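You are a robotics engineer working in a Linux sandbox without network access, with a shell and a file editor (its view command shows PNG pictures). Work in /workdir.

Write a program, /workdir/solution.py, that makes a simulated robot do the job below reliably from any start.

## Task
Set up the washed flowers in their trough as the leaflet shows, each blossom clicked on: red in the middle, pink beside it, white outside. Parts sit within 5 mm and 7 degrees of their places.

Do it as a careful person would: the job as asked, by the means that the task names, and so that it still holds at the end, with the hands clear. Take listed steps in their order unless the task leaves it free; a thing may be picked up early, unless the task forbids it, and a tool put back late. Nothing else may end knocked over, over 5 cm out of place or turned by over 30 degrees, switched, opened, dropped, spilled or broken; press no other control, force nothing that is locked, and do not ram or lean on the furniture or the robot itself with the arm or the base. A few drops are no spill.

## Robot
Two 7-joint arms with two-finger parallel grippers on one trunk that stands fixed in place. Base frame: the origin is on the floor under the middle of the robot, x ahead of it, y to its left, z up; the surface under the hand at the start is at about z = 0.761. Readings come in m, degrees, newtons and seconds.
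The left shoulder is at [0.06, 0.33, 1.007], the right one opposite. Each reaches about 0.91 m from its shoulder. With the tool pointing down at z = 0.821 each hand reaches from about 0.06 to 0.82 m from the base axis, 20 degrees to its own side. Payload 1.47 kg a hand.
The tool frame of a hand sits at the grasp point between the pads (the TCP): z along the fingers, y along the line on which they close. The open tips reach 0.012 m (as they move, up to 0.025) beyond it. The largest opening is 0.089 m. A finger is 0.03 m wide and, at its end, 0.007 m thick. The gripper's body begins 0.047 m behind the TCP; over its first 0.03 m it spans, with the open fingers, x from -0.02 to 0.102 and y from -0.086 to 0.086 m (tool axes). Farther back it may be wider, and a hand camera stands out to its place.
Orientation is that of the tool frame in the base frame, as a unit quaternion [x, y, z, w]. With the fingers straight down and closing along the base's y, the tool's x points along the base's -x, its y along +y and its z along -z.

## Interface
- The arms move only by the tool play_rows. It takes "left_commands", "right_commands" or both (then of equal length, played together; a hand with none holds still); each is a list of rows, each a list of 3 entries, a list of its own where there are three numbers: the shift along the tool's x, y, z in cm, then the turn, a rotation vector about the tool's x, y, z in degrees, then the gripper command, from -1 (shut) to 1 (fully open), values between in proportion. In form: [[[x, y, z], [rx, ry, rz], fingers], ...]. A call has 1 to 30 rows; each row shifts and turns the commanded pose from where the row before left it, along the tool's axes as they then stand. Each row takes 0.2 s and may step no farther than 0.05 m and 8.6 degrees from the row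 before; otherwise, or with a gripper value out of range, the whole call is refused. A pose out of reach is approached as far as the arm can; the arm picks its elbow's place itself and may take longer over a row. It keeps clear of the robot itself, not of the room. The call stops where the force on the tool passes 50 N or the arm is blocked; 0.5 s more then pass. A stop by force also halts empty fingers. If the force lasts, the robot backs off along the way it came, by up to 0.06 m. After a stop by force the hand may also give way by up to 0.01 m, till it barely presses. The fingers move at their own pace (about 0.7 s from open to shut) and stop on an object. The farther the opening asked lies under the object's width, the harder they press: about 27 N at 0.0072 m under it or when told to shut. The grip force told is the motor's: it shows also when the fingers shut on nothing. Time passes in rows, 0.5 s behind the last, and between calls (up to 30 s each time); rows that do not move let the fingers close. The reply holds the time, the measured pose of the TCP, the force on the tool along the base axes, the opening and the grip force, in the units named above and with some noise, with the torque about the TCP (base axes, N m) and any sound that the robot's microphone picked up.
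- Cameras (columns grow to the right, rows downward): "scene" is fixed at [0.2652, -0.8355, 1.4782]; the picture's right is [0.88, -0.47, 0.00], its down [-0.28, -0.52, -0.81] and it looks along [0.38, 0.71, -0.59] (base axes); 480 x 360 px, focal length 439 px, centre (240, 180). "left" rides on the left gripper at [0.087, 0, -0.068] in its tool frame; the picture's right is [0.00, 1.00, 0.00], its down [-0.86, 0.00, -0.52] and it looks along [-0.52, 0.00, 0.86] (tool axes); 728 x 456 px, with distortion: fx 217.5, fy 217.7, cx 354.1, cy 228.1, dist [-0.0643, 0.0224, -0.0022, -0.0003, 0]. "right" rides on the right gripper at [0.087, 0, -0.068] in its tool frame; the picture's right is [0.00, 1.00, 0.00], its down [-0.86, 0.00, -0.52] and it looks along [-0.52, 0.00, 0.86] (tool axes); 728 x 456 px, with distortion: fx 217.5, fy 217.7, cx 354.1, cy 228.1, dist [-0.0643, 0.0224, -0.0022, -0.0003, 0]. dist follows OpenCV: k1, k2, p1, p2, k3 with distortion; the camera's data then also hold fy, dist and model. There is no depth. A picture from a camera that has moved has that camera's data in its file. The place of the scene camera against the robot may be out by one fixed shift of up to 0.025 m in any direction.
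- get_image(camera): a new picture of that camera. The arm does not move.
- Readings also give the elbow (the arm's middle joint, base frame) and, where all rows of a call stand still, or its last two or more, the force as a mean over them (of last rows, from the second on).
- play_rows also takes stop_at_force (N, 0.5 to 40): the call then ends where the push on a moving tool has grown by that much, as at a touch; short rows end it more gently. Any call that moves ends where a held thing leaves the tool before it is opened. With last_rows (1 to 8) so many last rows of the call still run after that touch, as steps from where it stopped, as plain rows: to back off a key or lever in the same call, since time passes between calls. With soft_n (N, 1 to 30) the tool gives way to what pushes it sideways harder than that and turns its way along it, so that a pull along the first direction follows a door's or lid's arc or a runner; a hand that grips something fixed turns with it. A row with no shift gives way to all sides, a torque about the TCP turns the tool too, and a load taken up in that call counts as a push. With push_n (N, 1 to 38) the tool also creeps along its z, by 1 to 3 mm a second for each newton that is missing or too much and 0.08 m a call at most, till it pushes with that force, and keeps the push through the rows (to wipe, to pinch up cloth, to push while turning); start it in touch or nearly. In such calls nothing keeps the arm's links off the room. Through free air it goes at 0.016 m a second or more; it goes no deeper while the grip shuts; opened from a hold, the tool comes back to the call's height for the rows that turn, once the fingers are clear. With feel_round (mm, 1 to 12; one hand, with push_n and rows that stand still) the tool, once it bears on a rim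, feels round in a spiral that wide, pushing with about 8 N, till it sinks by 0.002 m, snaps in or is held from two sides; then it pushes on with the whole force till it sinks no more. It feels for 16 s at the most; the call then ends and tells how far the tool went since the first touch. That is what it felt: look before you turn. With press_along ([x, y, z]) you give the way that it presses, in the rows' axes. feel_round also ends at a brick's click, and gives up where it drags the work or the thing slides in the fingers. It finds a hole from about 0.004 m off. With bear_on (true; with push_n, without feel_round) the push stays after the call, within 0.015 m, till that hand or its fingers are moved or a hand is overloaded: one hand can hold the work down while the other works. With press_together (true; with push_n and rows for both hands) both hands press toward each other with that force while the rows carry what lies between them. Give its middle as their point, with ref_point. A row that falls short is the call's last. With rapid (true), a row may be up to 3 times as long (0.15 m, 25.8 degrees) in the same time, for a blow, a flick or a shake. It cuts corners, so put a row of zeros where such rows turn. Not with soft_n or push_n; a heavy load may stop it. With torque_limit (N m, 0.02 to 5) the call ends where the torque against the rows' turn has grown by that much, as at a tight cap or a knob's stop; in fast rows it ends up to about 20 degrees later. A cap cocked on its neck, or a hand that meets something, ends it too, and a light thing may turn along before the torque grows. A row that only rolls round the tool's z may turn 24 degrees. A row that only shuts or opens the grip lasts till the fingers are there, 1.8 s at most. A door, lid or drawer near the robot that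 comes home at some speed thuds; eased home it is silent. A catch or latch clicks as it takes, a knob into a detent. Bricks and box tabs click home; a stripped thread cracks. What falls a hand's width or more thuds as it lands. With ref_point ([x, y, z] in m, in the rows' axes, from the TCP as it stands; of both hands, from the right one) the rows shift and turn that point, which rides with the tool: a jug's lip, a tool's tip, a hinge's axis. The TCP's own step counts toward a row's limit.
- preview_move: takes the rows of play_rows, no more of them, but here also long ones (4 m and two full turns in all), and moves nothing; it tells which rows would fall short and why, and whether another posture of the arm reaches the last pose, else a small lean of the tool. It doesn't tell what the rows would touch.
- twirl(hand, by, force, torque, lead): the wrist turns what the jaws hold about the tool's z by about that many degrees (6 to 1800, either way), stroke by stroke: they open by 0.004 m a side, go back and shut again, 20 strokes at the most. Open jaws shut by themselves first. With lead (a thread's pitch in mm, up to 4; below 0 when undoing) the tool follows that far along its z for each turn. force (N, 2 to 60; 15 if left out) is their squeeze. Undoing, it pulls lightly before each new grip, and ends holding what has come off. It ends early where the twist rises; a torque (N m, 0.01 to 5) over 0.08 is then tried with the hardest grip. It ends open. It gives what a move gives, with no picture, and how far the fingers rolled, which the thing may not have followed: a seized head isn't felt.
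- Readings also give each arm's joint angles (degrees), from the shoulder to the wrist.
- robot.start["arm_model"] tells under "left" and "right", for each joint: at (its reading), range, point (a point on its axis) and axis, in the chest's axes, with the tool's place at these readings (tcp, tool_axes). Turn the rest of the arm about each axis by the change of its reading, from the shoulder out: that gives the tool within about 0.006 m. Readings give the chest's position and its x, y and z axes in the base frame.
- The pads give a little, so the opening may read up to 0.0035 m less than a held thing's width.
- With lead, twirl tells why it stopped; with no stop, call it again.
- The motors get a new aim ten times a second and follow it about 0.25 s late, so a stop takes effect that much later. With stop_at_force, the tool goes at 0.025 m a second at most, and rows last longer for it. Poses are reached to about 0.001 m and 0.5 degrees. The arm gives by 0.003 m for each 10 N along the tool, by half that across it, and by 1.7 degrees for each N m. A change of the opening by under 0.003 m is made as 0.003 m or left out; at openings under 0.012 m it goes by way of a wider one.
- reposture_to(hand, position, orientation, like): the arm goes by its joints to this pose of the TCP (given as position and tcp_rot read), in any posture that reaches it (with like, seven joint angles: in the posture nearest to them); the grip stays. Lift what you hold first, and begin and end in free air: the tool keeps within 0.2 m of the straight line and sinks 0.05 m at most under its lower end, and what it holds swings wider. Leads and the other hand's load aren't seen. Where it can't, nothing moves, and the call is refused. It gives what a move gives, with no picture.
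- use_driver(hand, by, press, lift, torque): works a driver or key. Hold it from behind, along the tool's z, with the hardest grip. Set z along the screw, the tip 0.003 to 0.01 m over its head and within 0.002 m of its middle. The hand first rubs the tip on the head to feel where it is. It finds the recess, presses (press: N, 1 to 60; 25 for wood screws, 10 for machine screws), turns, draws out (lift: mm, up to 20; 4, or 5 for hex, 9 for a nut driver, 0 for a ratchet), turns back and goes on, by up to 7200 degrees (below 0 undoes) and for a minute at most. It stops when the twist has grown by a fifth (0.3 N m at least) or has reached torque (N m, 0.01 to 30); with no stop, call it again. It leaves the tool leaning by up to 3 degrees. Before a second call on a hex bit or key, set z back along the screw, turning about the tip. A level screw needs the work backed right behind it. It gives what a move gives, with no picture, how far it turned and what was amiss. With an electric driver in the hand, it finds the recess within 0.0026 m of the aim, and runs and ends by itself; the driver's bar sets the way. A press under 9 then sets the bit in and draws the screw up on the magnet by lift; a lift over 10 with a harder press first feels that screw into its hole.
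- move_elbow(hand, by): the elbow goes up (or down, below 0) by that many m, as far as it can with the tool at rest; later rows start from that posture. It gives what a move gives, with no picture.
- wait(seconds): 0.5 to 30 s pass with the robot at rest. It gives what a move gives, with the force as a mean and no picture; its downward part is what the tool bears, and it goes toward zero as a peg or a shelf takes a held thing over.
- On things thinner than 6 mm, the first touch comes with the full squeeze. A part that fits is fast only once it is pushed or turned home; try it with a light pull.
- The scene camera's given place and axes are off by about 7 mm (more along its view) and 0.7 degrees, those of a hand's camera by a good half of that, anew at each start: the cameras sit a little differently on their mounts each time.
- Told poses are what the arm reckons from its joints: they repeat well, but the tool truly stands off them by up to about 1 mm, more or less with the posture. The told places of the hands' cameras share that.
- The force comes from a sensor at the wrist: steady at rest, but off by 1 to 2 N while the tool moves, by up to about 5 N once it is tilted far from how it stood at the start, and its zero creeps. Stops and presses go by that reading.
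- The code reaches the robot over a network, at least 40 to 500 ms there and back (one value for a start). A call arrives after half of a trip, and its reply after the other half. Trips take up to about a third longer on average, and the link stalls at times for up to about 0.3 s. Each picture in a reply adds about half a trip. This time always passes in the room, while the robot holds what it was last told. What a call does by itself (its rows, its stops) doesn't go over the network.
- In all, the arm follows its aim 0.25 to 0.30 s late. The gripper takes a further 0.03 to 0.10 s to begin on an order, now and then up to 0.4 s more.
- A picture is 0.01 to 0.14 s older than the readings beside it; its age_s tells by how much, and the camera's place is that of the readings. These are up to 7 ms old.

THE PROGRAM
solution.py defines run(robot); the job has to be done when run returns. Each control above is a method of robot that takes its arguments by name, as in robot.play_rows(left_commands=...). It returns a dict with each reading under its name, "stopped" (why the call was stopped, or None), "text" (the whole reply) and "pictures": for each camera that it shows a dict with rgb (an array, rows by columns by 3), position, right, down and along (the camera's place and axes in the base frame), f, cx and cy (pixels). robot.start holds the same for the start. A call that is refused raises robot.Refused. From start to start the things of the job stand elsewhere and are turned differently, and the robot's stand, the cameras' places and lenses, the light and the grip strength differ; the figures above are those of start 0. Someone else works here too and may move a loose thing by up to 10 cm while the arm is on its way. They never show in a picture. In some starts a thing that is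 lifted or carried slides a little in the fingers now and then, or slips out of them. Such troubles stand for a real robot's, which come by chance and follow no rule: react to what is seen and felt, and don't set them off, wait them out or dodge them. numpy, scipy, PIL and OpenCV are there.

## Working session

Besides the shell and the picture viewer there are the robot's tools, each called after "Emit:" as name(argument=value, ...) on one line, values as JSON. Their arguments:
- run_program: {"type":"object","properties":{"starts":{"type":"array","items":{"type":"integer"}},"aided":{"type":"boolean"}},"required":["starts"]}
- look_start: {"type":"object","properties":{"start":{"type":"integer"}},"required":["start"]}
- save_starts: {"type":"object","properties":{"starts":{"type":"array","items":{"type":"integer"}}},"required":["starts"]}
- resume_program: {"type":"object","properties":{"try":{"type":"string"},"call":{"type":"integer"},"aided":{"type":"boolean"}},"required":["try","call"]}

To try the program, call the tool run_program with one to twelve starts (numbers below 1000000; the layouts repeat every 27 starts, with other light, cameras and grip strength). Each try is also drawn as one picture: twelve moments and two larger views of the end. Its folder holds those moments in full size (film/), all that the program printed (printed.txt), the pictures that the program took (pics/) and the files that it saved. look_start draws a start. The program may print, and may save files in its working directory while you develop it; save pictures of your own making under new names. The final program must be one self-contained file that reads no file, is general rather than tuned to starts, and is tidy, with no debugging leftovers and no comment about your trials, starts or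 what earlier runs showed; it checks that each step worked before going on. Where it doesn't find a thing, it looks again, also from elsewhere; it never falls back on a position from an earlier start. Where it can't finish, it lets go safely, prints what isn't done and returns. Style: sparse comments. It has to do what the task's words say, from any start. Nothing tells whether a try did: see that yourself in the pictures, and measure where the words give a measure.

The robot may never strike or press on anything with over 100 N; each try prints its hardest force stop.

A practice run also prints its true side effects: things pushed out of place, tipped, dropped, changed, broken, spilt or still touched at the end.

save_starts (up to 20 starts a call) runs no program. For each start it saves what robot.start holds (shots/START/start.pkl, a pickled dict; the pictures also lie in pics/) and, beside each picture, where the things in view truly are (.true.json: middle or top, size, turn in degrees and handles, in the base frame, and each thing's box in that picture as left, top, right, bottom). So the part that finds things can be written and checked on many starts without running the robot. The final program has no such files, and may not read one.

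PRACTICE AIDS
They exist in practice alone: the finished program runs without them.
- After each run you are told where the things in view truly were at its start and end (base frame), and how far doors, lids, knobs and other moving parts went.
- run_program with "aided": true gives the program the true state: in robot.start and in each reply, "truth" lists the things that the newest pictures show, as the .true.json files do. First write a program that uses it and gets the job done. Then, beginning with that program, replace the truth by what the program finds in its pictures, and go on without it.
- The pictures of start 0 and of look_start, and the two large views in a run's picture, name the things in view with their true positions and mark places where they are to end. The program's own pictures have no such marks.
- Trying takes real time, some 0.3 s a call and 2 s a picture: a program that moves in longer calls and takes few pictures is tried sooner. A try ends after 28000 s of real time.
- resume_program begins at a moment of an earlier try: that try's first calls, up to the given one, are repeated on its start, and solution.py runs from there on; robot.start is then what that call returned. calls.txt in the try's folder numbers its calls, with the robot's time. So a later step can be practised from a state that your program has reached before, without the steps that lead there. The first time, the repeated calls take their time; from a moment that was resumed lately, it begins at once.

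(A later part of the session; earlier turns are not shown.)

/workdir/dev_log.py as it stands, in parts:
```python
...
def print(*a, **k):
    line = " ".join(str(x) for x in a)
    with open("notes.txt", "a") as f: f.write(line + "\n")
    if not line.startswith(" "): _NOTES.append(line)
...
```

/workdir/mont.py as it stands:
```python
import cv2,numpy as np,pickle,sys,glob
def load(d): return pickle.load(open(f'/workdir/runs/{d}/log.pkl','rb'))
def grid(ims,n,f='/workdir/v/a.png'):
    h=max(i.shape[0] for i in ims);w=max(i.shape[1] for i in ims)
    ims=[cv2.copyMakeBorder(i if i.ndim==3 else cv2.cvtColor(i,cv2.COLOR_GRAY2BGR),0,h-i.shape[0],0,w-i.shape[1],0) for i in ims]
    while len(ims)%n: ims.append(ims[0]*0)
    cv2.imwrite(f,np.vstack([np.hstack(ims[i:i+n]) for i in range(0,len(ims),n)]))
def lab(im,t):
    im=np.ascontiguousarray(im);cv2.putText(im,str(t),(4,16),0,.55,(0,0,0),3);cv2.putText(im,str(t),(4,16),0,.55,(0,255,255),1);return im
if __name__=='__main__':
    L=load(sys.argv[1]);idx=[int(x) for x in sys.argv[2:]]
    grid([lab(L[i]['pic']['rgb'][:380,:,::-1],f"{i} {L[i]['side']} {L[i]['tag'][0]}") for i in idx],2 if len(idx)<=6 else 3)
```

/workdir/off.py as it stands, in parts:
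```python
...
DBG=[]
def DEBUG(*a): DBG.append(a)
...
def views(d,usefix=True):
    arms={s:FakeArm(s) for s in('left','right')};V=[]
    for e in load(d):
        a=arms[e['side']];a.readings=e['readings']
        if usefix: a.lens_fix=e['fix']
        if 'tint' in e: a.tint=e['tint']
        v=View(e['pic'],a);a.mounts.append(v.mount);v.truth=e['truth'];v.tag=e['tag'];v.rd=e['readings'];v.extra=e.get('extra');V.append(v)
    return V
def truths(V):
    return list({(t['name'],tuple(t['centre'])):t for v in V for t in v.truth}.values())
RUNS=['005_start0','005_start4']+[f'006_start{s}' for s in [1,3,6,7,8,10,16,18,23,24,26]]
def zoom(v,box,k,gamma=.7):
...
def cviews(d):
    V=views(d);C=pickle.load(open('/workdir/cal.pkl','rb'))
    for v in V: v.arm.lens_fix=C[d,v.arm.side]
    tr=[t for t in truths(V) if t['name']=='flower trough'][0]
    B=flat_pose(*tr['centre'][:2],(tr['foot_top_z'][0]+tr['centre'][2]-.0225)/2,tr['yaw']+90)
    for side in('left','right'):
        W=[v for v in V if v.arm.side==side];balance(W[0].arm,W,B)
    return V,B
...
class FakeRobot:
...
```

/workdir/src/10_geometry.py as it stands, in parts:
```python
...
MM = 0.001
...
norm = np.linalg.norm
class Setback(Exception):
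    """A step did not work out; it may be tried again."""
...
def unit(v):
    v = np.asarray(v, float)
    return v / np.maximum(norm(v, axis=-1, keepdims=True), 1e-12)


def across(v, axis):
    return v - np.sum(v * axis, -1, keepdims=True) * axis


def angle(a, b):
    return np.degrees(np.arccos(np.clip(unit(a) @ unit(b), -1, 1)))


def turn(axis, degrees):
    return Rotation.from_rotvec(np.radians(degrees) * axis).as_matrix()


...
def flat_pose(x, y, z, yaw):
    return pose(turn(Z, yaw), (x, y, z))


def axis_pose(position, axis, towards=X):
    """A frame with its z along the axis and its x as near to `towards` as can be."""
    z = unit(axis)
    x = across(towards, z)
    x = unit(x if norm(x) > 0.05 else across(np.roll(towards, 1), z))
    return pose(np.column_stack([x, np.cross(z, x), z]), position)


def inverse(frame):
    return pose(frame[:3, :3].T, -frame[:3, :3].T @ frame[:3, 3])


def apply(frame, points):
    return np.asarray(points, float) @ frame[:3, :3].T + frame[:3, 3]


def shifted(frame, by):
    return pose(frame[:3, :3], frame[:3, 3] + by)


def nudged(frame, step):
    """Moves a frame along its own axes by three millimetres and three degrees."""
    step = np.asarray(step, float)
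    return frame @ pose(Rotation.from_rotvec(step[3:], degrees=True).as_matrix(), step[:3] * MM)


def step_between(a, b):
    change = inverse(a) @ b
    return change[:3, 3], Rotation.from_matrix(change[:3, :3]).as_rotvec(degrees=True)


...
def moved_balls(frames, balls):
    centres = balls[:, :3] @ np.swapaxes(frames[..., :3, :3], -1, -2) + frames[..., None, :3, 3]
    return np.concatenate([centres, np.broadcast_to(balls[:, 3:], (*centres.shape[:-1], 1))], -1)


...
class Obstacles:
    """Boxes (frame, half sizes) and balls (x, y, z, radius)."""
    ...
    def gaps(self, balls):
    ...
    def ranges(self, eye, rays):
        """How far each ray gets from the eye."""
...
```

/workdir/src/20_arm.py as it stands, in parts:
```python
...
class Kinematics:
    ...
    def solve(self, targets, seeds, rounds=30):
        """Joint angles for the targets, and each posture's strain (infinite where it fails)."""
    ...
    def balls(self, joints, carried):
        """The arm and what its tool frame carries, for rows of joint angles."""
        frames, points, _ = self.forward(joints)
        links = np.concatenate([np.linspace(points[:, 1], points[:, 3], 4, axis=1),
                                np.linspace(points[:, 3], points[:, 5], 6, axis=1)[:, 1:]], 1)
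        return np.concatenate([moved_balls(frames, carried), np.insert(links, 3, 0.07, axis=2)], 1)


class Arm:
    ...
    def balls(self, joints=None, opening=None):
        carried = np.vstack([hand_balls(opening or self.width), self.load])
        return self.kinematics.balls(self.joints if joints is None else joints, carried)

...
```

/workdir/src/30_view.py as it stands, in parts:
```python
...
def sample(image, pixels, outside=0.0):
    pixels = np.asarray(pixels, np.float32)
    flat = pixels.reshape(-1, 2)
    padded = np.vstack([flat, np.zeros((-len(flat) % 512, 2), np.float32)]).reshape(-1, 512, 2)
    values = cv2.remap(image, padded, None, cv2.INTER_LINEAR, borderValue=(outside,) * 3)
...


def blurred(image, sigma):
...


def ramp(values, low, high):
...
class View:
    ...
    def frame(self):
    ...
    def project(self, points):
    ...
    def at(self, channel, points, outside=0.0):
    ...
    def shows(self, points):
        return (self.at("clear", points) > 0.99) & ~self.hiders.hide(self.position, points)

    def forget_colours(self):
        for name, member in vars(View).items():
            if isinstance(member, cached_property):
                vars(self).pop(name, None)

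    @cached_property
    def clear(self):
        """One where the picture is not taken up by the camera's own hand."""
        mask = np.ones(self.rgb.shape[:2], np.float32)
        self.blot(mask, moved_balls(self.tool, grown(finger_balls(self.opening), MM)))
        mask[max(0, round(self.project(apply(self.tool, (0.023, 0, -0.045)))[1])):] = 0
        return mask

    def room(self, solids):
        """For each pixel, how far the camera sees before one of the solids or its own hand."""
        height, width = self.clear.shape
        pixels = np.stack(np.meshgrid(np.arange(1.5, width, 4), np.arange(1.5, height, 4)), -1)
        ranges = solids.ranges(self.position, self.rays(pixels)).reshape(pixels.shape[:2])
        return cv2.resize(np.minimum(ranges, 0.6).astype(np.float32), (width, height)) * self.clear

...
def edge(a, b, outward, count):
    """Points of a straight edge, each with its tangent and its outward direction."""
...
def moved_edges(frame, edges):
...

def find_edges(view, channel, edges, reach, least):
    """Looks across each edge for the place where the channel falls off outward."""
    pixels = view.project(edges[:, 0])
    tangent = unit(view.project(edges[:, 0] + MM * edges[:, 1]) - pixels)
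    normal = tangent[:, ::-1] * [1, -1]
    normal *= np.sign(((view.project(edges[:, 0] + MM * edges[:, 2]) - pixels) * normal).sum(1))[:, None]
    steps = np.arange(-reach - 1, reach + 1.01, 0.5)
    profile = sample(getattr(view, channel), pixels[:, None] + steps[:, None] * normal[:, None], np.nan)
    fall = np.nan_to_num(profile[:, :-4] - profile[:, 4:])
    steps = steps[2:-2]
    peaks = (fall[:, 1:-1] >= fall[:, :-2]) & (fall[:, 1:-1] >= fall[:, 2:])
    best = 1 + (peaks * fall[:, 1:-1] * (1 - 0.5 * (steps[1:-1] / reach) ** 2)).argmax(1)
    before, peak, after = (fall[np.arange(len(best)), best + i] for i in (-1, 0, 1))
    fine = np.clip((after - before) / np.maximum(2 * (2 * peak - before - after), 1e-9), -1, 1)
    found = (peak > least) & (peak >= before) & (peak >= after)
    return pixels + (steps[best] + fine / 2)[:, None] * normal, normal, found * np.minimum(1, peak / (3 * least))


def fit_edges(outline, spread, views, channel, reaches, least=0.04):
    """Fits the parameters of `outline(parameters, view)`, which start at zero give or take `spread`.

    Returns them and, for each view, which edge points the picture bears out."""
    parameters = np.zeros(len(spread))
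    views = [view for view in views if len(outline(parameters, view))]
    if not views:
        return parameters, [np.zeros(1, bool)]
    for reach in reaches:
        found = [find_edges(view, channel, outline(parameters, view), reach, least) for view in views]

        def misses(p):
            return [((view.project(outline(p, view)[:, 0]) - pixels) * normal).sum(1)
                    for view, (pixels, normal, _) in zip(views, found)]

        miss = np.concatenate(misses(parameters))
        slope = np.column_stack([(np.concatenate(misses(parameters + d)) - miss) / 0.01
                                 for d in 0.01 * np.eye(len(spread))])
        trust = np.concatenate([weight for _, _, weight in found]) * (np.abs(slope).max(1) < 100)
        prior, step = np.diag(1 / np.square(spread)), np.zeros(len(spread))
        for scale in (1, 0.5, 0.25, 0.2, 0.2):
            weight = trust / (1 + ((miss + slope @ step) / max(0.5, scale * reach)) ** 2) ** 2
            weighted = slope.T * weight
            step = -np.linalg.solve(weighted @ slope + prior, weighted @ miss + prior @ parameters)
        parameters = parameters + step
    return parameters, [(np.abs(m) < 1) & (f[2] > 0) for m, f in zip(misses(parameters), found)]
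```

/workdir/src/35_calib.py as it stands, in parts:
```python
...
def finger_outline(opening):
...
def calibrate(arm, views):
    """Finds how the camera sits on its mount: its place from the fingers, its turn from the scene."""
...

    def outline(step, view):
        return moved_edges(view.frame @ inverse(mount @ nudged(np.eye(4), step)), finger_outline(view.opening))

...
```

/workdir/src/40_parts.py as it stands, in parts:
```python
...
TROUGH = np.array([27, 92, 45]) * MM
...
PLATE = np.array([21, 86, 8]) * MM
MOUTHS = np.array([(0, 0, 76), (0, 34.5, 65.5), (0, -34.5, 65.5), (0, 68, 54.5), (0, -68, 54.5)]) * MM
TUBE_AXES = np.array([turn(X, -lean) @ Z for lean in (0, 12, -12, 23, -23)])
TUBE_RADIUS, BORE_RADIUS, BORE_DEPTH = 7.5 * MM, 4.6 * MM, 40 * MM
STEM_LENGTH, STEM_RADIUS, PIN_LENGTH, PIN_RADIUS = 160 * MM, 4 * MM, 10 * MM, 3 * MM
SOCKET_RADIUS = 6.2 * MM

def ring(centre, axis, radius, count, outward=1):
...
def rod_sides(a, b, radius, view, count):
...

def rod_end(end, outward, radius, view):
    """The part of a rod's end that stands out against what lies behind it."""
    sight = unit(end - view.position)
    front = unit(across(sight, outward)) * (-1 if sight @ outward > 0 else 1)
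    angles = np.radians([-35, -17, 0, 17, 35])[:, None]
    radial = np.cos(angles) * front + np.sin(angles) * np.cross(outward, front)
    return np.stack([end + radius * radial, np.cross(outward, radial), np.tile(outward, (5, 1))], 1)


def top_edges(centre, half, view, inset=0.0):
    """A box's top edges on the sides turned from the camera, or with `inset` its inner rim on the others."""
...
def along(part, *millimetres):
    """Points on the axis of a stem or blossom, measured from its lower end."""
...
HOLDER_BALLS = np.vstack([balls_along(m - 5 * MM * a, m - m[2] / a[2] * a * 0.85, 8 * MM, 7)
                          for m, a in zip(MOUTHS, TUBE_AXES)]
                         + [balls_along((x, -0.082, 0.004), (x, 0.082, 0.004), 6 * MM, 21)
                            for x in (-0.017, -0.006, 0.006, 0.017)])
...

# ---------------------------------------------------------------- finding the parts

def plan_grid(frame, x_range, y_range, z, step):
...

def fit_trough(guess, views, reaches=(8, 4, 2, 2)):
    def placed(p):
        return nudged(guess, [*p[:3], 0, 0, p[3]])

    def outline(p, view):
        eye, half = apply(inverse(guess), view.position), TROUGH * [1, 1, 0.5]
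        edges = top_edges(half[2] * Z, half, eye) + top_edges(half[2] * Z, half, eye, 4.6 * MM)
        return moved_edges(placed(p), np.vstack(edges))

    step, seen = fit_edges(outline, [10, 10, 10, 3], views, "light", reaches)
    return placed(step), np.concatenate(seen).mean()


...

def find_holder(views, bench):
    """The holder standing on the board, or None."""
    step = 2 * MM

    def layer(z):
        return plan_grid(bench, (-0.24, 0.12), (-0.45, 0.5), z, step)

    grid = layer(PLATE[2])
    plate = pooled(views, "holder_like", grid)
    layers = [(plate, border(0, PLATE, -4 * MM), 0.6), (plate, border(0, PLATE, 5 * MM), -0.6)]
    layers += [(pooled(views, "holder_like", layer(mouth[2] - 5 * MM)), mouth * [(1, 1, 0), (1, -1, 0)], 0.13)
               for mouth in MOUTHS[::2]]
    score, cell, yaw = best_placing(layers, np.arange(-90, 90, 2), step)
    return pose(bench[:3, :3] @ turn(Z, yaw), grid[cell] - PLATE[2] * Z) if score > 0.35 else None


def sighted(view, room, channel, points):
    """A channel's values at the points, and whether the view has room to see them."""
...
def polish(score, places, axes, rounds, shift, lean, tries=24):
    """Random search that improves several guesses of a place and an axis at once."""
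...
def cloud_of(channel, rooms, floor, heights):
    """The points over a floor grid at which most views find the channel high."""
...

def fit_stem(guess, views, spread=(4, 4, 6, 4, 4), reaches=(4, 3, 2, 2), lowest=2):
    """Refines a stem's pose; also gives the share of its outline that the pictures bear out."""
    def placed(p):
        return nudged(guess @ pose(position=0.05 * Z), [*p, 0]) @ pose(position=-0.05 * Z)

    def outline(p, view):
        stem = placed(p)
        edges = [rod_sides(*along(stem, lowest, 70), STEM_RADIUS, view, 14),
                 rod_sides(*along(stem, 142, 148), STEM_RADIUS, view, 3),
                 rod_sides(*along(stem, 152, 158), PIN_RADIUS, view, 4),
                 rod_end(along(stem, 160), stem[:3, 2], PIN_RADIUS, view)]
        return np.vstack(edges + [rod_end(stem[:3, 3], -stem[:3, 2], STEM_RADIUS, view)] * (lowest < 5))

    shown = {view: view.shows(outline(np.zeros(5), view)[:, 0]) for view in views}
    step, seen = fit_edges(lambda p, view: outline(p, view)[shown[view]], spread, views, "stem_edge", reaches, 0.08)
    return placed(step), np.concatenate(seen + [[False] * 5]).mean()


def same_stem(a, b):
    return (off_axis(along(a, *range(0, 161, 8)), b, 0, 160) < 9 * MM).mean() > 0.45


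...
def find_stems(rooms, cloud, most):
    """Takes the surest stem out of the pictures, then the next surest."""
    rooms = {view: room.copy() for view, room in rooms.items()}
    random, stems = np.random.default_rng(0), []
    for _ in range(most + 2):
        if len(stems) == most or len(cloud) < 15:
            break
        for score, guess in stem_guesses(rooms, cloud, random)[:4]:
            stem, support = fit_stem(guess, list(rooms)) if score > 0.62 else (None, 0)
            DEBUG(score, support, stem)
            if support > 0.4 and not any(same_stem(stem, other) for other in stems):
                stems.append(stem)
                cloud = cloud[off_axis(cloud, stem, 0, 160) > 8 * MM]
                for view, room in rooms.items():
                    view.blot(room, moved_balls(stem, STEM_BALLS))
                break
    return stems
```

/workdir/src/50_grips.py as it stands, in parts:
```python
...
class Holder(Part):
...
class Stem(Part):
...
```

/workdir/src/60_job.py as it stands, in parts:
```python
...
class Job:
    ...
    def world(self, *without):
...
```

View /workdir/v/a.png

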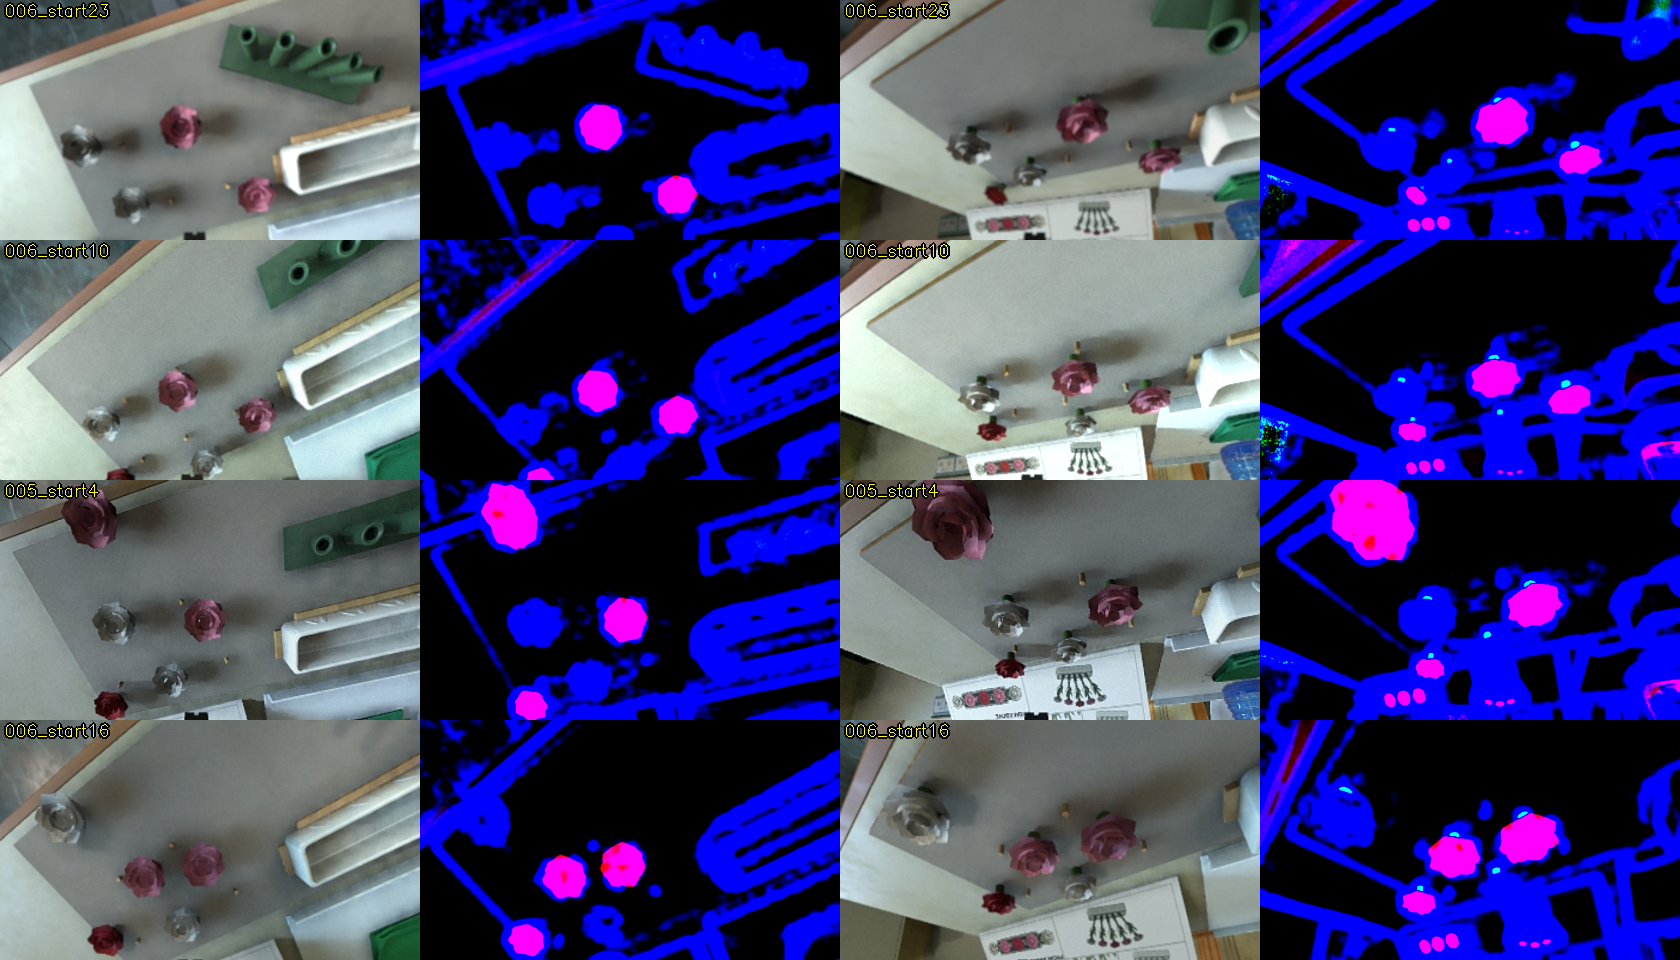

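```bash
cd /workdir && python3 - <<'E'
s=open('src/10_geometry.py').read()
i=s.index("def nudged");j=s.index("def step_between")
s=s[:i]+'''def nudged(frame, steps):
    """Moves a frame along its own axes; a step is three millimetres and three degrees."""
    steps = np.asarray(steps, float)
    moves = np.tile(np.eye(4), (*steps.shape[:-1], 1, 1))
    moves[..., :3, :3] = Rotation.from_rotvec(steps[..., 3:], degrees=True).as_matrix()
    moves[..., :3, 3] = steps[..., :3] * MM
    return frame @ moves


def raised(frame, by):
    return shifted(frame, by * frame[:3, 2])


'''+s[j:]
s=s.replace('''    return np.asarray(points, float) @ frame[:3, :3].T + frame[:3, 3]
''','''    origin = frame[:3, 3] if frame.ndim == 2 else frame[..., None, :3, 3]
    return np.asarray(points, float) @ np.swapaxes(frame[..., :3, :3], -1, -2) + origin
''')
s=s.replace("balls[:, :3] @ np.swapaxes(frames[..., :3, :3], -1, -2) + frames[..., None, :3, 3]","apply(frames, balls[:, :3])")
open('src/10_geometry.py','w').write(s)

s=open('src/30_view.py').read()
s=s.replace('''    @cached_property
    def dark(self):
        return -self.light

''','').replace('''    @cached_property
    def stem_edge(self):
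        return np.clip(self.lime, 0.05, 0.8)
''','''    @cached_property
    def petal_like(self):
        """High on rosy colours, and on grey that is broken up by folds."""
        folds = blurred(np.abs(blurred(self.light, 0.7) - blurred(self.light, 3)), 2.5)
        grey = ramp(-self.green, -0.1, -0.05) * ramp(-np.abs(self.warm), -0.4, -0.25)
        return np.maximum(ramp(-self.green, 0.1, 0.2), 0.9 * grey * ramp(folds, 0.01, 0.028))
''')
s=s.replace('''    @cached_property
    def clear(self):''','''    def contrast(self, kind, pixels, normals):
        """How strongly a light, dark or green thing ends at the pixels."""
        inside, outside = pixels - normals, pixels + normals
        if kind == "green":
            change = norm(sample(self.logs, inside, np.nan) - sample(self.logs, outside, np.nan), axis=-1)
            return np.nan_to_num(change / 2 * sample(self.stem_like, inside - unit(normals)))
        change = np.nan_to_num(sample(self.light, inside, np.nan) - sample(self.light, outside, np.nan))
        return change if kind == "light" else -change

    @cached_property
    def clear(self):''')
i=s.index("def find_edges")
s=s[:i]+'''class Tracing:
    """The edges of a thing at a guessed frame, as one view would show them."""

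    def __init__(self, view, frame, edges, kind):
        self.view, self.frame, self.kind = view, frame, kind
        self.points = apply(inverse(frame), edges[:, 0])
        pixels = view.project(edges[:, 0])
        normals = unit(view.project(edges[:, 0] + MM * edges[:, 1]) - pixels)[:, ::-1] * [1, -1]
        outward = view.project(edges[:, 0] + MM * edges[:, 2]) - pixels
        self.normals = normals * np.sign((outward * normals).sum(1))[:, None]

    def pixels(self, steps):
        return self.view.project(apply(nudged(self.frame, steps), self.points))

    def match(self, steps, width):
        return np.tanh(self.view.contrast(self.kind, self.pixels(steps), width * self.normals).clip(0) / 0.15).sum(-1)

    def find(self, step, reach):
        """Looks across each edge for its true place; returns how far each find is trusted."""
        offsets = np.arange(-reach - 0.5, reach + 0.51, 0.5)
        pixels, normals = self.pixels(step), self.normals[:, None]
        fall = self.view.contrast(self.kind, pixels[:, None] + offsets[:, None] * normals, normals)
        peaks = (fall[:, 1:-1] >= fall[:, :-2]) & (fall[:, 1:-1] >= fall[:, 2:])
        best = 1 + (peaks * fall[:, 1:-1] * (1 - 0.5 * (offsets[1:-1] / reach) ** 2)).argmax(1)
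        before, peak, after = (fall[np.arange(len(best)), best + i] for i in (-1, 0, 1))
        fine = np.clip((after - before) / np.maximum(2 * (2 * peak - before - after), 1e-9), -1, 1)
        self.found = pixels + (offsets[best] + fine / 2)[:, None] * self.normals
        return ((peak > 0.04) & (peak >= before) & (peak >= after)) * np.minimum(1, peak / 0.15)

    def misses(self, steps):
        return ((self.pixels(steps) - self.found) * self.normals).sum(-1)


def fit_tracings(tracings, spread):
    """The step, of about `spread` at most, that fits the tracings best, and the share of each that fits."""
    spread, random = np.maximum(spread, 1e-3), np.random.default_rng(0)
    count, steps = sum(len(t.points) for t in tracings), np.zeros((12, 6))
    for scale, width in ((1, 2.5), (0.5, 2.5), (0.25, 2), (0.12, 1.5), (0.06, 1.2)):
        steps = np.vstack([steps, np.repeat(steps, 45, 0) + scale * spread * random.normal(size=(540, 6))])
        scores = sum(t.match(steps, width) for t in tracings) / count - 0.006 * ((steps / spread) ** 2).sum(1)
        steps = steps[np.argsort(-scores)[:12]]
    step, prior = steps[0], np.diag(spread ** -2)
    for reach in (3, 2, 1.5):
        trusts = [t.find(step, reach) for t in tracings]
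        miss = np.hstack([t.misses(step) for t in tracings])
        slope = (np.hstack([t.misses(step + 0.01 * np.eye(6)) for t in tracings]) - miss).T / 0.01
        trust, change = np.hstack(trusts) * (np.abs(slope).max(1) < 100), np.zeros(6)
        for scale in (1, 0.6, 0.4, 0.4):
            weighted = slope.T * trust / (1 + ((miss + slope @ change) / max(1, scale * reach)) ** 2) ** 2
            change = -np.linalg.solve(weighted @ slope + prior, weighted @ miss + prior @ step)
        step = step + change
    return step, [(np.abs(t.misses(step)) < 1.2) & (trust > 0) for t, trust in zip(tracings, trusts)]


class Fit:
    """A thing's pose refined against its outline in several views.

    `support` is the share of the outline that fits, and `views` are those that bear it out."""

    def __init__(self, guess, outline, views, kind, spread, pivot=0.0):
        centre, tracings = raised(guess, pivot), []
        for view in views:
            edges = outline(guess, view)
            edges = edges[view.shows(edges[:, 0])] if len(edges) else edges
            if len(edges) >= 6:
                tracings.append(Tracing(view, centre, edges, kind))
        step, seen = fit_tracings(tracings, spread) if tracings else (np.zeros(6), [])
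        self.frame = raised(nudged(centre, step), -pivot)
        self.support = np.hstack(seen + [False]).mean()
        self.views = [t.view for t, fits in zip(tracings, seen) if fits.mean() > 0.4 and fits.sum() >= 6]


'''
open('src/30_view.py','w').write(s)

s=open('src/35_calib.py').read()
i=s.index("\n    def outline(step");j=s.index("    pivot = ")
s=s[:i]+'''    arm.lens_fix = np.eye(4)
    step, seen = fit_tracings([Tracing(view, view.frame, moved_edges(view.tool, finger_outline(view.opening)), "dark")
                               for view in views if view.opening > 0.015], [4, 4, 8, 0.3, 0.3, 0.3], (12, 6, 3, 2))
    if np.hstack(seen).mean() < 0.5:
        raise Setback(f"the {arm.side} camera does not show its fingers clearly")
    arm.lens_fix = inverse(nudged(np.eye(4), step))
'''+s[j:]
open('src/35_calib.py','w').write(s)
s=open('src/30_view.py').read()
s=s.replace("def fit_tracings(tracings, spread):","def fit_tracings(tracings, spread, reaches=(3, 2, 1.5)):").replace("for reach in (3, 2, 1.5):","for reach in reaches:")
open('src/30_view.py','w').write(s)

s=open('src/40_parts.py').read()
s=s.replace("(0, 0, 76), (0, 34.5, 65.5), (0, -34.5, 65.5), (0, 68, 54.5), (0, -68, 54.5)","(0, 0, 76), (0, 34.6, 66), (0, -34.6, 66), (0, 68.3, 55.2), (0, -68.3, 55.2)").replace("(0, 12, -12, 23, -23)","(0, 11.3, -11.3, 22.6, -22.6)")
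s=s.replace("10 * MM, 3 * MM\n","10 * MM, 2.8 * MM\n")
i=s.index("def fit_trough");j=s.index("def find_holder")
s=s[:i]+s[j:]
i=s.index("def fit_stem");j=s.index("def same_stem")
s=s[:i]+s[j:]
s=s.replace('''# ---------------------------------------------------------------- finding the parts
''','''def trough_outline(bench, view):
    eye, half = apply(inverse(bench), view.position), TROUGH * [1, 1, 0.5]
    return moved_edges(bench, np.vstack(top_edges(half[2] * Z, half, eye) + top_edges(half[2] * Z, half, eye, 4.6 * MM)))


def holder_outline(holder, view):
    eye, half = apply(inverse(holder), view.position), PLATE * [1, 1, 0.5]
    plate = top_edges(half[2] * Z, half, eye)
    for out, run in ((X, Y), (-X, Y), (Y, X), (-Y, X)):
        if (eye - out * half) @ out > 0:
            length = run * (half - 5 * MM)
            plate.append(edge(out * half - length, out * half + length, -Z, 10))
    sides, bores = [moved_edges(holder, np.vstack(plate))], []
    for mouth, axis in zip(apply(holder, MOUTHS), TUBE_AXES @ holder[:3, :3].T):
        sides += [rod_sides(mouth - 30 * MM * axis, mouth - 2 * MM * axis, TUBE_RADIUS, view, 7),
                  rod_end(mouth, axis, TUBE_RADIUS, view)]
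        if unit(view.position - mouth) @ axis > 0.4:
            bores.append(ring(mouth, axis, BORE_RADIUS, 10))
    sides = np.vstack(sides)
    beside = sides[:, 0] + 3.5 * MM * unit(across(sides[:, 2], unit(sides[:, 0] - view.position)))
    free = Obstacles(balls=[moved_balls(holder, HOLDER_BALLS)]).ranges(view.position, unit(beside - view.position)) > 2
    return np.vstack([sides[free], *bores])


def foot_outline(stem, view, top=64):
    return np.vstack([rod_sides(*along(stem, 2, top), STEM_RADIUS, view, 14),
                      rod_end(stem[:3, 3], -stem[:3, 2], STEM_RADIUS, view)])


def pin_outline(stem, view):
    return np.vstack([rod_sides(*along(stem, 141, 148), STEM_RADIUS, view, 4),
                      rod_sides(*along(stem, 152, 158), PIN_RADIUS, view, 5),
                      rod_end(along(stem, 160), stem[:3, 2], PIN_RADIUS, view)])


def stem_outline(stem, view):
    return np.vstack([foot_outline(stem, view), pin_outline(stem, view)])


def socket_outline(blossom, view):
    edges = np.vstack([rod_sides(*along(blossom, 1, 10.5), SOCKET_RADIUS, view, 7),
                       rod_end(blossom[:3, 3], -blossom[:3, 2], SOCKET_RADIUS, view, 60, 9)])
    points = apply(inverse(blossom), edges[:, 0])
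    sights = apply(inverse(blossom), view.position) - points
    at_petals = points + sights * ((24 * MM - points[:, 2]) / np.maximum(sights[:, 2], 1e-6))[:, None]
    return edges[norm(at_petals[:, :2], axis=1) > 24 * MM]


# ---------------------------------------------------------------- finding the parts
''')
s=s.replace("def rod_end(end, outward, radius, view):","def rod_end(end, outward, radius, view, arc=35, count=5):")
s=s.replace("np.radians([-35, -17, 0, 17, 35])","np.radians(np.linspace(-arc, arc, count))").replace("np.tile(outward, (5, 1))","np.tile(outward, (count, 1))")
i=s.index("            stem, support = fit_stem");j=s.index("                stems.append(stem)")
s=s[:i]+'''            if score < 0.6:
                return stems
            fit = Fit(guess, stem_outline, rooms, "green", [2, 2, 8, 2, 2, 0], STEM_LENGTH / 2)
            stem = fit.frame
            DEBUG(score, fit.support, stem)
            if fit.support > 0.5 and not any(same_stem(stem, other) for other in stems):
'''+s[j:]
s+='''def blossom_scores(heads, axes, rooms):
    """How well blossoms at these places would explain the pictures: for their petals, and for their sockets."""
    first = unit(np.cross(axes, [0.6, 0.79, 0.1]))
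    angles = np.linspace(0, 4 * np.pi, 12, endpoint=False)[:, None]
    radii, weights = np.repeat([13 * MM, 33 * MM], 6)[:, None], np.repeat([1 / 6, -0.3 / 6], 6)
    petals = heads[:, None] + radii * (np.cos(angles) * first[:, None] + np.sin(angles) * np.cross(axes, first)[:, None])
    petal, petal_count, socket, socket_count = 0, 0, 0, 0
    for view, room in rooms.items():
        value, seen = sighted(view, room, "petal_like", petals)
        petal, petal_count = petal + seen * value, petal_count + seen
        feet = heads - (HEAD_HEIGHT - 3 * MM) * axes
        sights = unit(view.position - feet)
        value, seen = sighted(view, room, "stem_like", feet + 4 * MM * unit(across(sights, axes)))
        seen = seen * ramp(-(sights * axes).sum(1), -0.74, -0.62)
        socket, socket_count = socket + seen * value, socket_count + seen
    return (petal / np.maximum(petal_count, 2)) @ weights, socket / np.maximum(socket_count, 2)


def find_blossoms(rooms, floor, world):
    """Blossoms standing or lying over the floor grid, the surest first."""
    def score(heads, axes):
        return sum(blossom_scores(heads, axes, rooms)) + 0.15 * ramp(axes[:, 2], 0.95, 1)

    grid, hits, count = floor + 0.022 * Z, 0, 0
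    for view, room in rooms.items():
        value, seen = sighted(view, room, "petal_like", grid)
        hits, count = hits + seen * value, count + seen
    likeness = blurred(hits / np.maximum(count, 2), 2)
    peaks = (likeness == ndimage.maximum_filter(likeness, 7)) & (likeness > 0.5)
    spots = grid[peaks][np.argsort(-likeness[peaks])]
    spots = spots[world.gaps(np.insert(spots, 3, 10 * MM, axis=1)) > 0][:24]
    rests = [Z] * 8 + [-Z] * 2 + [turn(Z, heading) @ turn(Y, LYING_TILT) @ Z for heading in range(0, 360, 20)]
    random, found = np.random.default_rng(0), []
    for spot in spots:
        axes = np.repeat(rests, 30, 0)
        heads = spot + random.normal(size=axes.shape) * 6 * MM
        best = np.argsort(-score(heads, axes))[:4]
        heads, axes, scores = polish(score, heads[best], axes[best], 6, 2 * MM, 0.1)
        best = scores.argmax()
        found.append((scores[best], axis_pose(heads[best] - HEAD_HEIGHT * axes[best], axes[best])))
    blossoms = []
    for likely, guess in sorted(found, key=lambda entry: -entry[0]):
        DEBUG(likely, guess)
        if likely > 1.15 and all(norm(along(guess, 20) - along(other, 20)) > 0.032 for other in blossoms):
            blossoms.append(guess)
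    return blossoms


def redness(blossom, views):
    """The petals' red over their green, as a logarithm."""
    spots = apply(blossom, np.vstack([ring(HEAD_HEIGHT * Z, Z, radius * MM, 12)[:, 0] for radius in (5, 12)]))
    colours = np.vstack([view.at("rgb", spots)[view.shows(spots)] / view.arm.tint for view in views]) + 2
    return np.median(np.log(colours[:, 0] / colours[:, 1])) if len(colours) else 0.0


'''
s=s.replace("SOCKET_RADIUS = 6.2 * MM","SOCKET_RADIUS, HEAD_HEIGHT, LYING_TILT = 6.2 * MM, 27 * MM, 53")
open('src/40_parts.py','w').write(s)
E
cat > t_all.py <<'E'
from off import *
e=lambda A,C:(np.r_[step_between(A,C)][[0,1,2,5]]*[1e3,1e3,1e3,1]).round(1)
for d in RUNS[int(sys.argv[1])::2]:
    V,B=cviews(d);T=truths(V);out=[]
    for a,W in ((V[2].arm,V[2:11]),(V[12].arm,V[12:20])):
        old=a.lens_fix;calibrate(a,W);out.append(round(norm(old[:3,3]-a.lens_fix[:3,3])*1e3,1))
    W=[V[1]]+V[4:11]+V[14:17];t0=time.time();J=Job(FakeRobot(0));J.bench=B
    f=Fit(B,trough_outline,[V[i] for i in (4,5,6)],'light',[6,6,8,0,0,2])
    h=[t for t in T if 'holder' in t['name']][0];H=flat_pose(*h['centre'][:2],B[2,3],(h['yaw']+180)%180-90)
    g=Fit(find_holder(W,B),holder_outline,W,'dark',[4,4,1,0,0,3]);J.loose=[Holder(g.frame)]
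    print(d,'cal',np.array(out),e(B,f.frame),round(f.support,2),e(H,g.frame),round(g.support,2))
    for v in V: v.hiders=J.world()
    rooms={v:v.room(J.world()) for v in W};t1=time.time()
    DBG.clear();cl=cloud_of('stem_like',rooms,plan_grid(B,(-.3,.2),(-.25,.56),0,.004),np.r_[-4:50:5,55:170:12]*MM);S=find_stems(rooms,cl,5);t2=time.time()
    C=np.array([t['centre'] for t in T if 'leafy' in t['name']])
    print('   ',[(round(norm(C-along(g[2],80),axis=1).min()*1e3),round(float(g[1]),2)) for g in DBG][:9])
    J.loose+=[Stem(s) for s in S];rooms={v:v.room(J.world()) for v in V[14:20]+[V[5]]};DBG.clear()
    Bl=find_blossoms(rooms,plan_grid(B,(-.22,.16),(-.52,.56),0,.004),J.world());TB=[t for t in T if 'blossom' in t['name']];C=np.array([t['centre'] for t in TB])
    print('   ',' | '.join('%.2f %s%d %d %.2f'%(s,TB[norm(C-along(g,19),axis=1).argmin()]['name'][0],norm(C-along(g,19),axis=1).min()*1e3,angle(g[:3,2],Z),redness(g,V[14:20])) for s,g in DBG[:7]),np.diff([t0,t1,t2,time.time()]).round())
E
export OMP_NUM_THREADS=1 OPENBLAS_NUM_THREADS=1; python3 t_all.py 0 >o0 2>&1 & python3 t_all.py 1 > o1 2>&1; wait; cat o0 o1
```

```text
005_start0 cal [0.1 0.2] [ 0.1 -1.1 -0.5  0.4] 0.83 [-0.6 -0.9 -0.7 -0.7] 0.62
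    [(1, 0.9), (1, 0.86), (1, 0.87), (0, 0.75), (2, 0.9)]
    2.02 p1 0 0.61 | 1.99 p3 1 0.68 | 1.94 r4 4 1.47 | 1.91 w3 2 0.00 | 1.61 p369 47 0.12 | 1.45 w2 6 -0.01 | 1.39 p359 176 -0.38 [2. 3. 1.]
006_start1 cal [0.1 0.1] [ 0.4 -1.2  0.6 -0.4] 0.65 [-0.6 -0.9 -0.6 -0.1] 0.54
    [(1, 0.9), (0, 0.86), (1, 0.72), (1, 0.82), (1, 0.7)]
    2.02 p2 8 0.61 | 2.00 r5 5 1.64 | 1.94 w2 2 -0.00 | 1.60 p7 2 0.58 | 1.57 p463 176 0.01 | 1.20 p255 172 -0.02 | 1.17 w2 50 -0.01 [2. 3. 1.]
006_start6 cal [0.4 0.2] [-0.1 -0.3 -0.7  0.8] 0.83 [-0.6 -0.4  0.5  0.2] 0.58
    [(1, 0.94), (2, 0.89), (1, 0.83), (1, 0.72), (11, 0.64)]
    2.00 r5 3 1.55 | 1.96 p3 3 0.54 | 1.94 w3 2 0.00 | 1.90 p5 10 0.51 | 1.68 p370 74 0.02 | 1.68 p304 46 -0.02 | 1.66 p370 6 -0.01 [2. 3. 1.]
006_start8 cal [4.7 0.1] [ 1.3 -1.5  1.4  0.6] 0.85 [ 0.6 -1.4  0.5 -0.2] 0.54
    [(2, 0.75), (3, 0.83), (2, 0.81), (1, 0.78), (5, 0.84)]
    2.02 p1 5 0.71 | 1.94 p3 9 0.54 | 1.89 r7 1 1.64 | 1.84 w2 5 0.01 | 1.66 p453 68 0.08 | 1.65 p317 57 0.02 | 1.57 p450 51 0.05 [2. 3. 1.]
006_start16 cal [0.3 0.3] [-0.1 -0.8 -0.1 -0.3] 0.91 [ 0.6  0.4 -1.6  0.1] 0.67
    [(2, 0.89), (2, 0.84), (2, 0.86), (1, 0.79), (3, 0.86)]
    2.08 p6 4 0.56 | 2.05 p2 1 0.58 | 1.97 r4 1 1.28 | 1.92 w8 8 -0.01 | 1.90 w6 5 -0.01 | 1.66 p388 69 0.02 | 1.25 p318 166 0.02 [2. 3. 1.]
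006_start23 cal [0.1 0.1] [-0.3 -0.5 -0.1  0.3] 0.85 [ 0.1  0.1 -0.3 -0. ] 0.64
    [(1, 0.89), (1, 0.89), (0, 0.89), (0, 0.81), (1, 0.89)]
    2.05 p3 2 0.61 | 1.98 p4 2 0.55 | 1.96 w3 0 -0.01 | 1.90 w2 3 0.01 | 1.75 r13 4 1.27 | 1.65 p289 60 0.06 | 1.63 p257 61 0.03 [2. 3. 1.]
006_start26 cal [0.1 0.2] [-0.6 -0.7  0.4  0.2] 0.8 [ 0.4 -0.4  0.3  0.3] 0.59
    [(2, 0.86), (3, 0.78), (4, 0.71), (2, 0.86), (4, 0.82)]
    1.93 w1 3 0.00 | 1.93 p1 5 0.67 | 1.92 r3 2 1.48 | 1.77 w4 1 -0.06 | 1.61 p376 49 0.12 | 1.59 p5 0 0.67 | 1.53 p521 47 -0.08 [2. 3. 1.]
005_start4 cal [0.2 0. ] [-0.3 -0.7 -0.4 -0.3] 0.86 [ 0.4 -0.3 -0.9  0.5] 0.69
    [(2, 0.75), (1, 0.81), (0, 0.93), (1, 0.88), (3, 0.65)]
    2.02 p2 1 0.61 | 1.97 w1 1 0.01 | 1.93 r3 2 1.42 | 1.88 w3 2 -0.01 | 1.73 p294 161 0.05 | 1.59 p256 52 0.03 | 1.57 p540 163 -0.27 [2. 3. 1.]
006_start3 cal [0.2 0.3] [-0.1 -0.2 -0.2 -0.5] 0.91 [-0.  -0.8 -1.2 -0.3] 0.54
    [(2, 0.84), (1, 0.72), (2, 0.65), (1, 0.73), (1, 0.75)]
    1.99 w2 3 -0.01 | 1.96 r7 2 1.43 | 1.87 w2 1 -0.02 | 1.83 p328 51 0.02 | 1.65 p7 7 0.57 | 1.57 p5 1 0.60 | 1.57 p451 73 -0.02 [2. 3. 1.]
006_start7 cal [0.1 0.1] [-1.  -0.5  0.2  0.4] 0.72 [ 0.2 -0.1 -1.4 -0.4] 0.5
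    [(1, 0.94), (1, 0.97), (1, 0.86), (0, 0.85), (1, 0.76)]
    2.05 p3 7 0.57 | 1.99 p3 1 0.54 | 1.98 r3 4 1.33 | 1.94 w2 1 -0.01 | 1.94 w4 3 -0.01 | 1.69 p394 56 0.06 | 1.42 p526 52 0.04 [2. 3. 1.]
006_start10 cal [0.1 0.2] [ 0.1 -0.2  0.  -0.2] 0.85 [ 0.8  0.7 -0.2 -0.4] 0.64
    [(3, 0.89), (1, 0.93), (2, 0.76), (1, 0.81), (1, 0.8)]
    2.03 p2 3 0.63 | 1.97 p4 3 0.54 | 1.94 r4 4 1.21 | 1.92 w2 3 0.03 | 1.86 w3 1 -0.00 | 1.79 p506 54 0.05 | 1.65 p442 178 -0.14 [2. 3. 1.]
006_start18 cal [0.2 0.5] [-0.  -1.   0.3  0. ] 0.85 [ 0.2 -0.1 -1.   0.4] 0.6
    [(1, 0.92), (1, 0.74), (1, 0.87), (2, 0.8), (0, 0.74)]
    1.96 w2 1 0.02 | 1.86 r6 3 1.10 | 1.86 p3 1 0.50 | 1.86 w4 0 -0.02 | 1.69 p357 59 0.08 | 1.60 p2 4 0.62 | 1.60 p303 51 0.04 [2. 3. 1.]
006_start24 cal [0.1 0.3] [ 0.1 -0.4 -0.4  0.2] 0.88 [-0.2  0.1 -1.1  0.4] 0.72
    [(3, 0.88), (1, 0.85), (1, 0.81), (1, 0.91), (2, 0.91)]
    2.05 p3 2 0.57 | 1.98 p1 3 0.53 | 1.88 w4 3 -0.03 | 1.73 r7 1 1.36 | 1.70 p315 71 0.04 | 1.69 p305 51 0.05 | 1.68 w17 46 -0.03 [2. 3. 1.]
```

```bash
cd /workdir && cat > t1.py <<'E'
from off import *
import off
_f=fit_tracings
def ft(*a): r=_f(*a);print(r[0],[s.mean().round(2) for s in r[1]]);return r
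off.fit_tracings=ft
V,B=cviews('006_start8');a=V[2].arm;ims=[]
for k in range(2):
    for v in V[2:4]:
        im,dr=zoom(v,(200,190,520,350),2);dr(moved_edges(v.tool,finger_outline(v.opening))[:,0]);ims.append(im)
    print(np.r_[step_between(a.lens_fix,np.eye(4))]*[1e3,1e3,1e3,1,1,1]);calibrate(a,V[2:11])
grid(ims,2)
E
python3 t1.py
```

```text
[ 2.04 -0.87 -8.01  0.08 -0.44  0.  ]
[ 1.1  -3.26 -3.86  0.07  0.14  0.15] [np.float64(0.68), np.float64(0.48)]
[ 2.13 -3.08 -3.9   0.16 -0.45  0.01]
[ 1.1  -3.26 -3.86  0.07  0.14  0.15] [np.float64(0.68), np.float64(0.48)]
```

View /workdir/v/a.png

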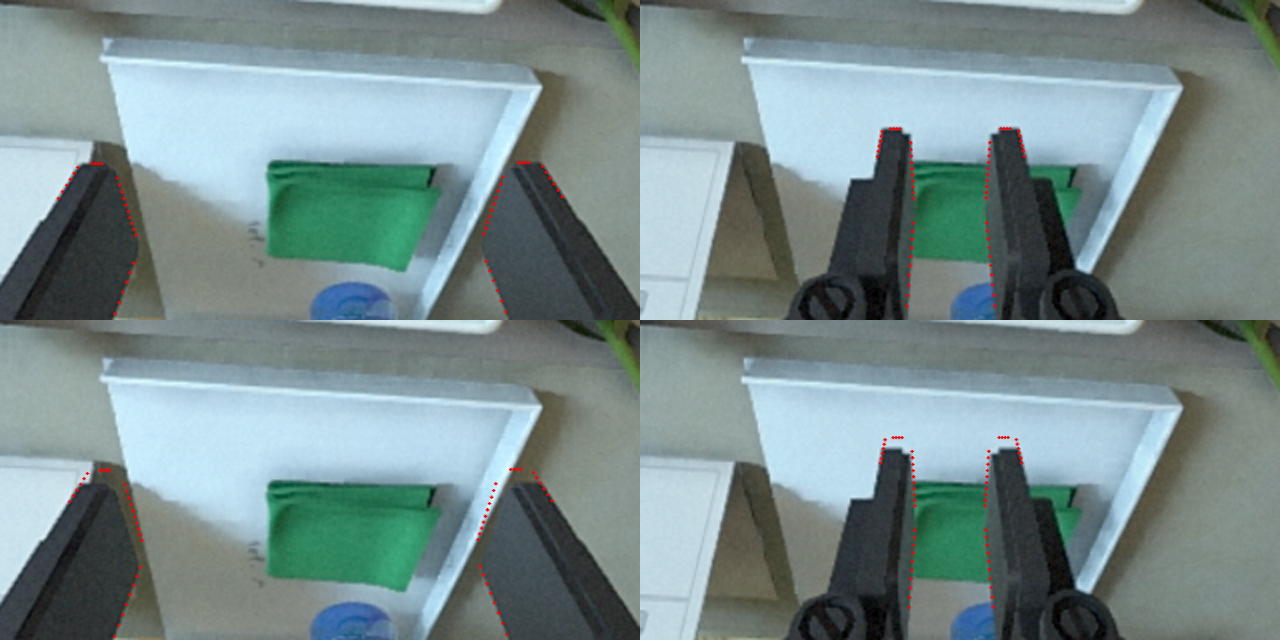

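```bash
cd /workdir && python3 - <<'E'
s=open('src/30_view.py').read()
s=s.replace('return change if kind == "light" else -change','return change * {"light": 1, "dark": -1, "black": -0.25}[kind]').replace("a light, dark or green thing","a light, dark, black or green thing")
open('src/30_view.py','w').write(s)
s=open('src/35_calib.py').read()
s=s.replace('"dark"','"black"').replace("< 0.5:","< 0.7:")
open('src/35_calib.py','w').write(s)
E
python3 t1.py; grep -E " 22[5-9]\.| 230\." runs/007_start7/calls.txt
cat > solution.py <<'E'
def run(robot):
    Z=[0,0,0]
    def p(t,r): print(t,r['right_width'],r['right_finger_force'],r['right_contact_force'],r.get('heard'));return r
    for w in (50,46,43,40,37,34,31,0):
        r=p(w,robot.play_rows(right_commands=[[Z,Z,w/44.4-1]]*3))
    robot.get_image(camera='right')
    r=p('up',robot.play_rows(right_commands=[[[0,0,-1],Z,-1]]*7));robot.get_image(camera='right')
    r=p('wait',robot.wait(seconds=3))
    r=p('up',robot.play_rows(right_commands=[[[0,0,-2],[0,0,4],-1]]*7))
    q=r['right_position'];q[1]+=.05
    r=p('rep',robot.reposture_to(hand='right',position=q,orientation=r['right_tcp_rot']));robot.get_image(camera='right')
    r=p('wait',robot.play_rows(right_commands=[[Z,Z,-1]]*8))
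E
```

```text
[ 2.04 -0.87 -8.01  0.08 -0.44  0.  ]
[ 1.28 -0.94 -8.08  0.03 -0.03 -0.03] [np.float64(0.78), np.float64(0.67)]
[ 2.13 -0.87 -8.09  0.07 -0.47  0.02]
[ 1.28 -0.94 -8.08  0.03 -0.03 -0.03] [np.float64(0.78), np.float64(0.67)]
137 225.7 s reposture_to
138 225.7 s get_image
139 229.0 s play_rows
140 230.4 s play_rows
```

Emit:
resume_program(try="007_start7", call=139)

```text
start 7: the program ran to its end; ended at 252 s after 16 calls; force stops 0; side effects: posy bloom2 is still touched; picture: runs/008_start7/film.png
truly, at the start (base frame, m): stem holder middle [0.446, 0.214, 0.798], turned 7.0 degrees; leafy stem middle [0.405, 0.32, 0.772], turned -39.0 degrees; leafy stem middle [0.621, 0.312, 0.768], turned 166.0 degrees; leafy stem middle [0.469, 0.249, 0.774], turned 83.0 degrees; leafy stem middle [0.446, 0.383, 0.773], turned 133.0 degrees; leafy stem middle [0.459, 0.128, 0.772], turned -180.0 degrees; white blossom middle [0.561, -0.172, 0.779], turned -89.0 degrees; pink blossom middle [0.407, -0.122, 0.779], turned 103.0 degrees; red blossom middle [0.567, -0.295, 0.779], turned -11.0 degrees; pink blossom middle [0.537, -0.1, 0.779], turned 32.0 degrees; white blossom middle [0.416, -0.193, 0.779], turned -177.0 degrees; flower trough middle [0.55, 0.078, 0.782], turned -89.0 degrees; flower board middle [0.49, 0.076, 0.771], turned -89.0 degrees; flower leaflet middle [0.782, -0.272, 0.884], turned -92.0 degrees
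truly, at the end (base frame, m): stem holder middle [0.549, 0.078, 0.804], turned -88.0 degrees; leafy stem middle [0.405, 0.32, 0.772], turned -39.0 degrees; leafy stem middle [0.547, 0.123, 0.871], turned -168.0 degrees; leafy stem middle [0.549, 0.078, 0.882], turned 146.0 degrees; leafy stem middle [0.445, 0.383, 0.773], turned 143.0 degrees; leafy stem middle [0.486, 0.115, 0.772], turned 179.0 degrees; white blossom middle [0.561, -0.172, 0.779], turned -90.0 degrees; pink blossom middle [0.407, -0.122, 0.779], turned 103.0 degrees; red blossom middle [0.568, -0.246, 0.988], turned -39.0 degrees; pink blossom middle [0.537, -0.1, 0.779], turned 32.0 degrees; white blossom middle [0.416, -0.193, 0.779], turned -177.0 degrees; flower board middle [0.49, 0.076, 0.771], turned -89.0 degrees; flower trough middle [0.55, 0.078, 0.782], turned -88.0 degrees; flower leaflet middle [0.782, -0.272, 0.884], turned -92.0 degrees; microfibre cloth middle [0.781, 0.133, 0.766], its own corners [[0.724, 0.195, 0.76], [0.721, 0.185, 0.766], [0.713, 0.183, 0.772], [0.729, 0.195, 0.777]], 28% lying open; tray middle [0.818, 0.1, 0.764], turned -89.0 degrees
50 0.0502 0.2 [-0.2, 0.0, 0.1] None
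46 0.0459 0.2 [-0.1, 0.0, 0.0] None
43 0.0436 1.6 [-0.2, 0.0, 0.1] None
40 0.0409 2.2 [-0.2, 0.1, 0.8] None
37 0.0389 5.3 [-0.1, 0.0, 0.6] None
34 0.0373 8.8 [-1.1, 0.0, 2.8] None
31 0.0356 14.4 [-0.9, 0.0, 2.6] None
0 0.0343 23.9 [-0.8, -0.1, 2.8] None
up 0.0343 24.0 [-0.1, 0.1, 0.0] None
wait 0.0343 23.7 [-0.3, 0.1, 0.0] None
up 0.0343 23.5 [0.0, 0.0, -0.2] None
rep 0.0343 23.6 [0.0, 0.0, 0.1] None
wait 0.0343 23.7 [-0.3, 0.1, 0.0] None
```

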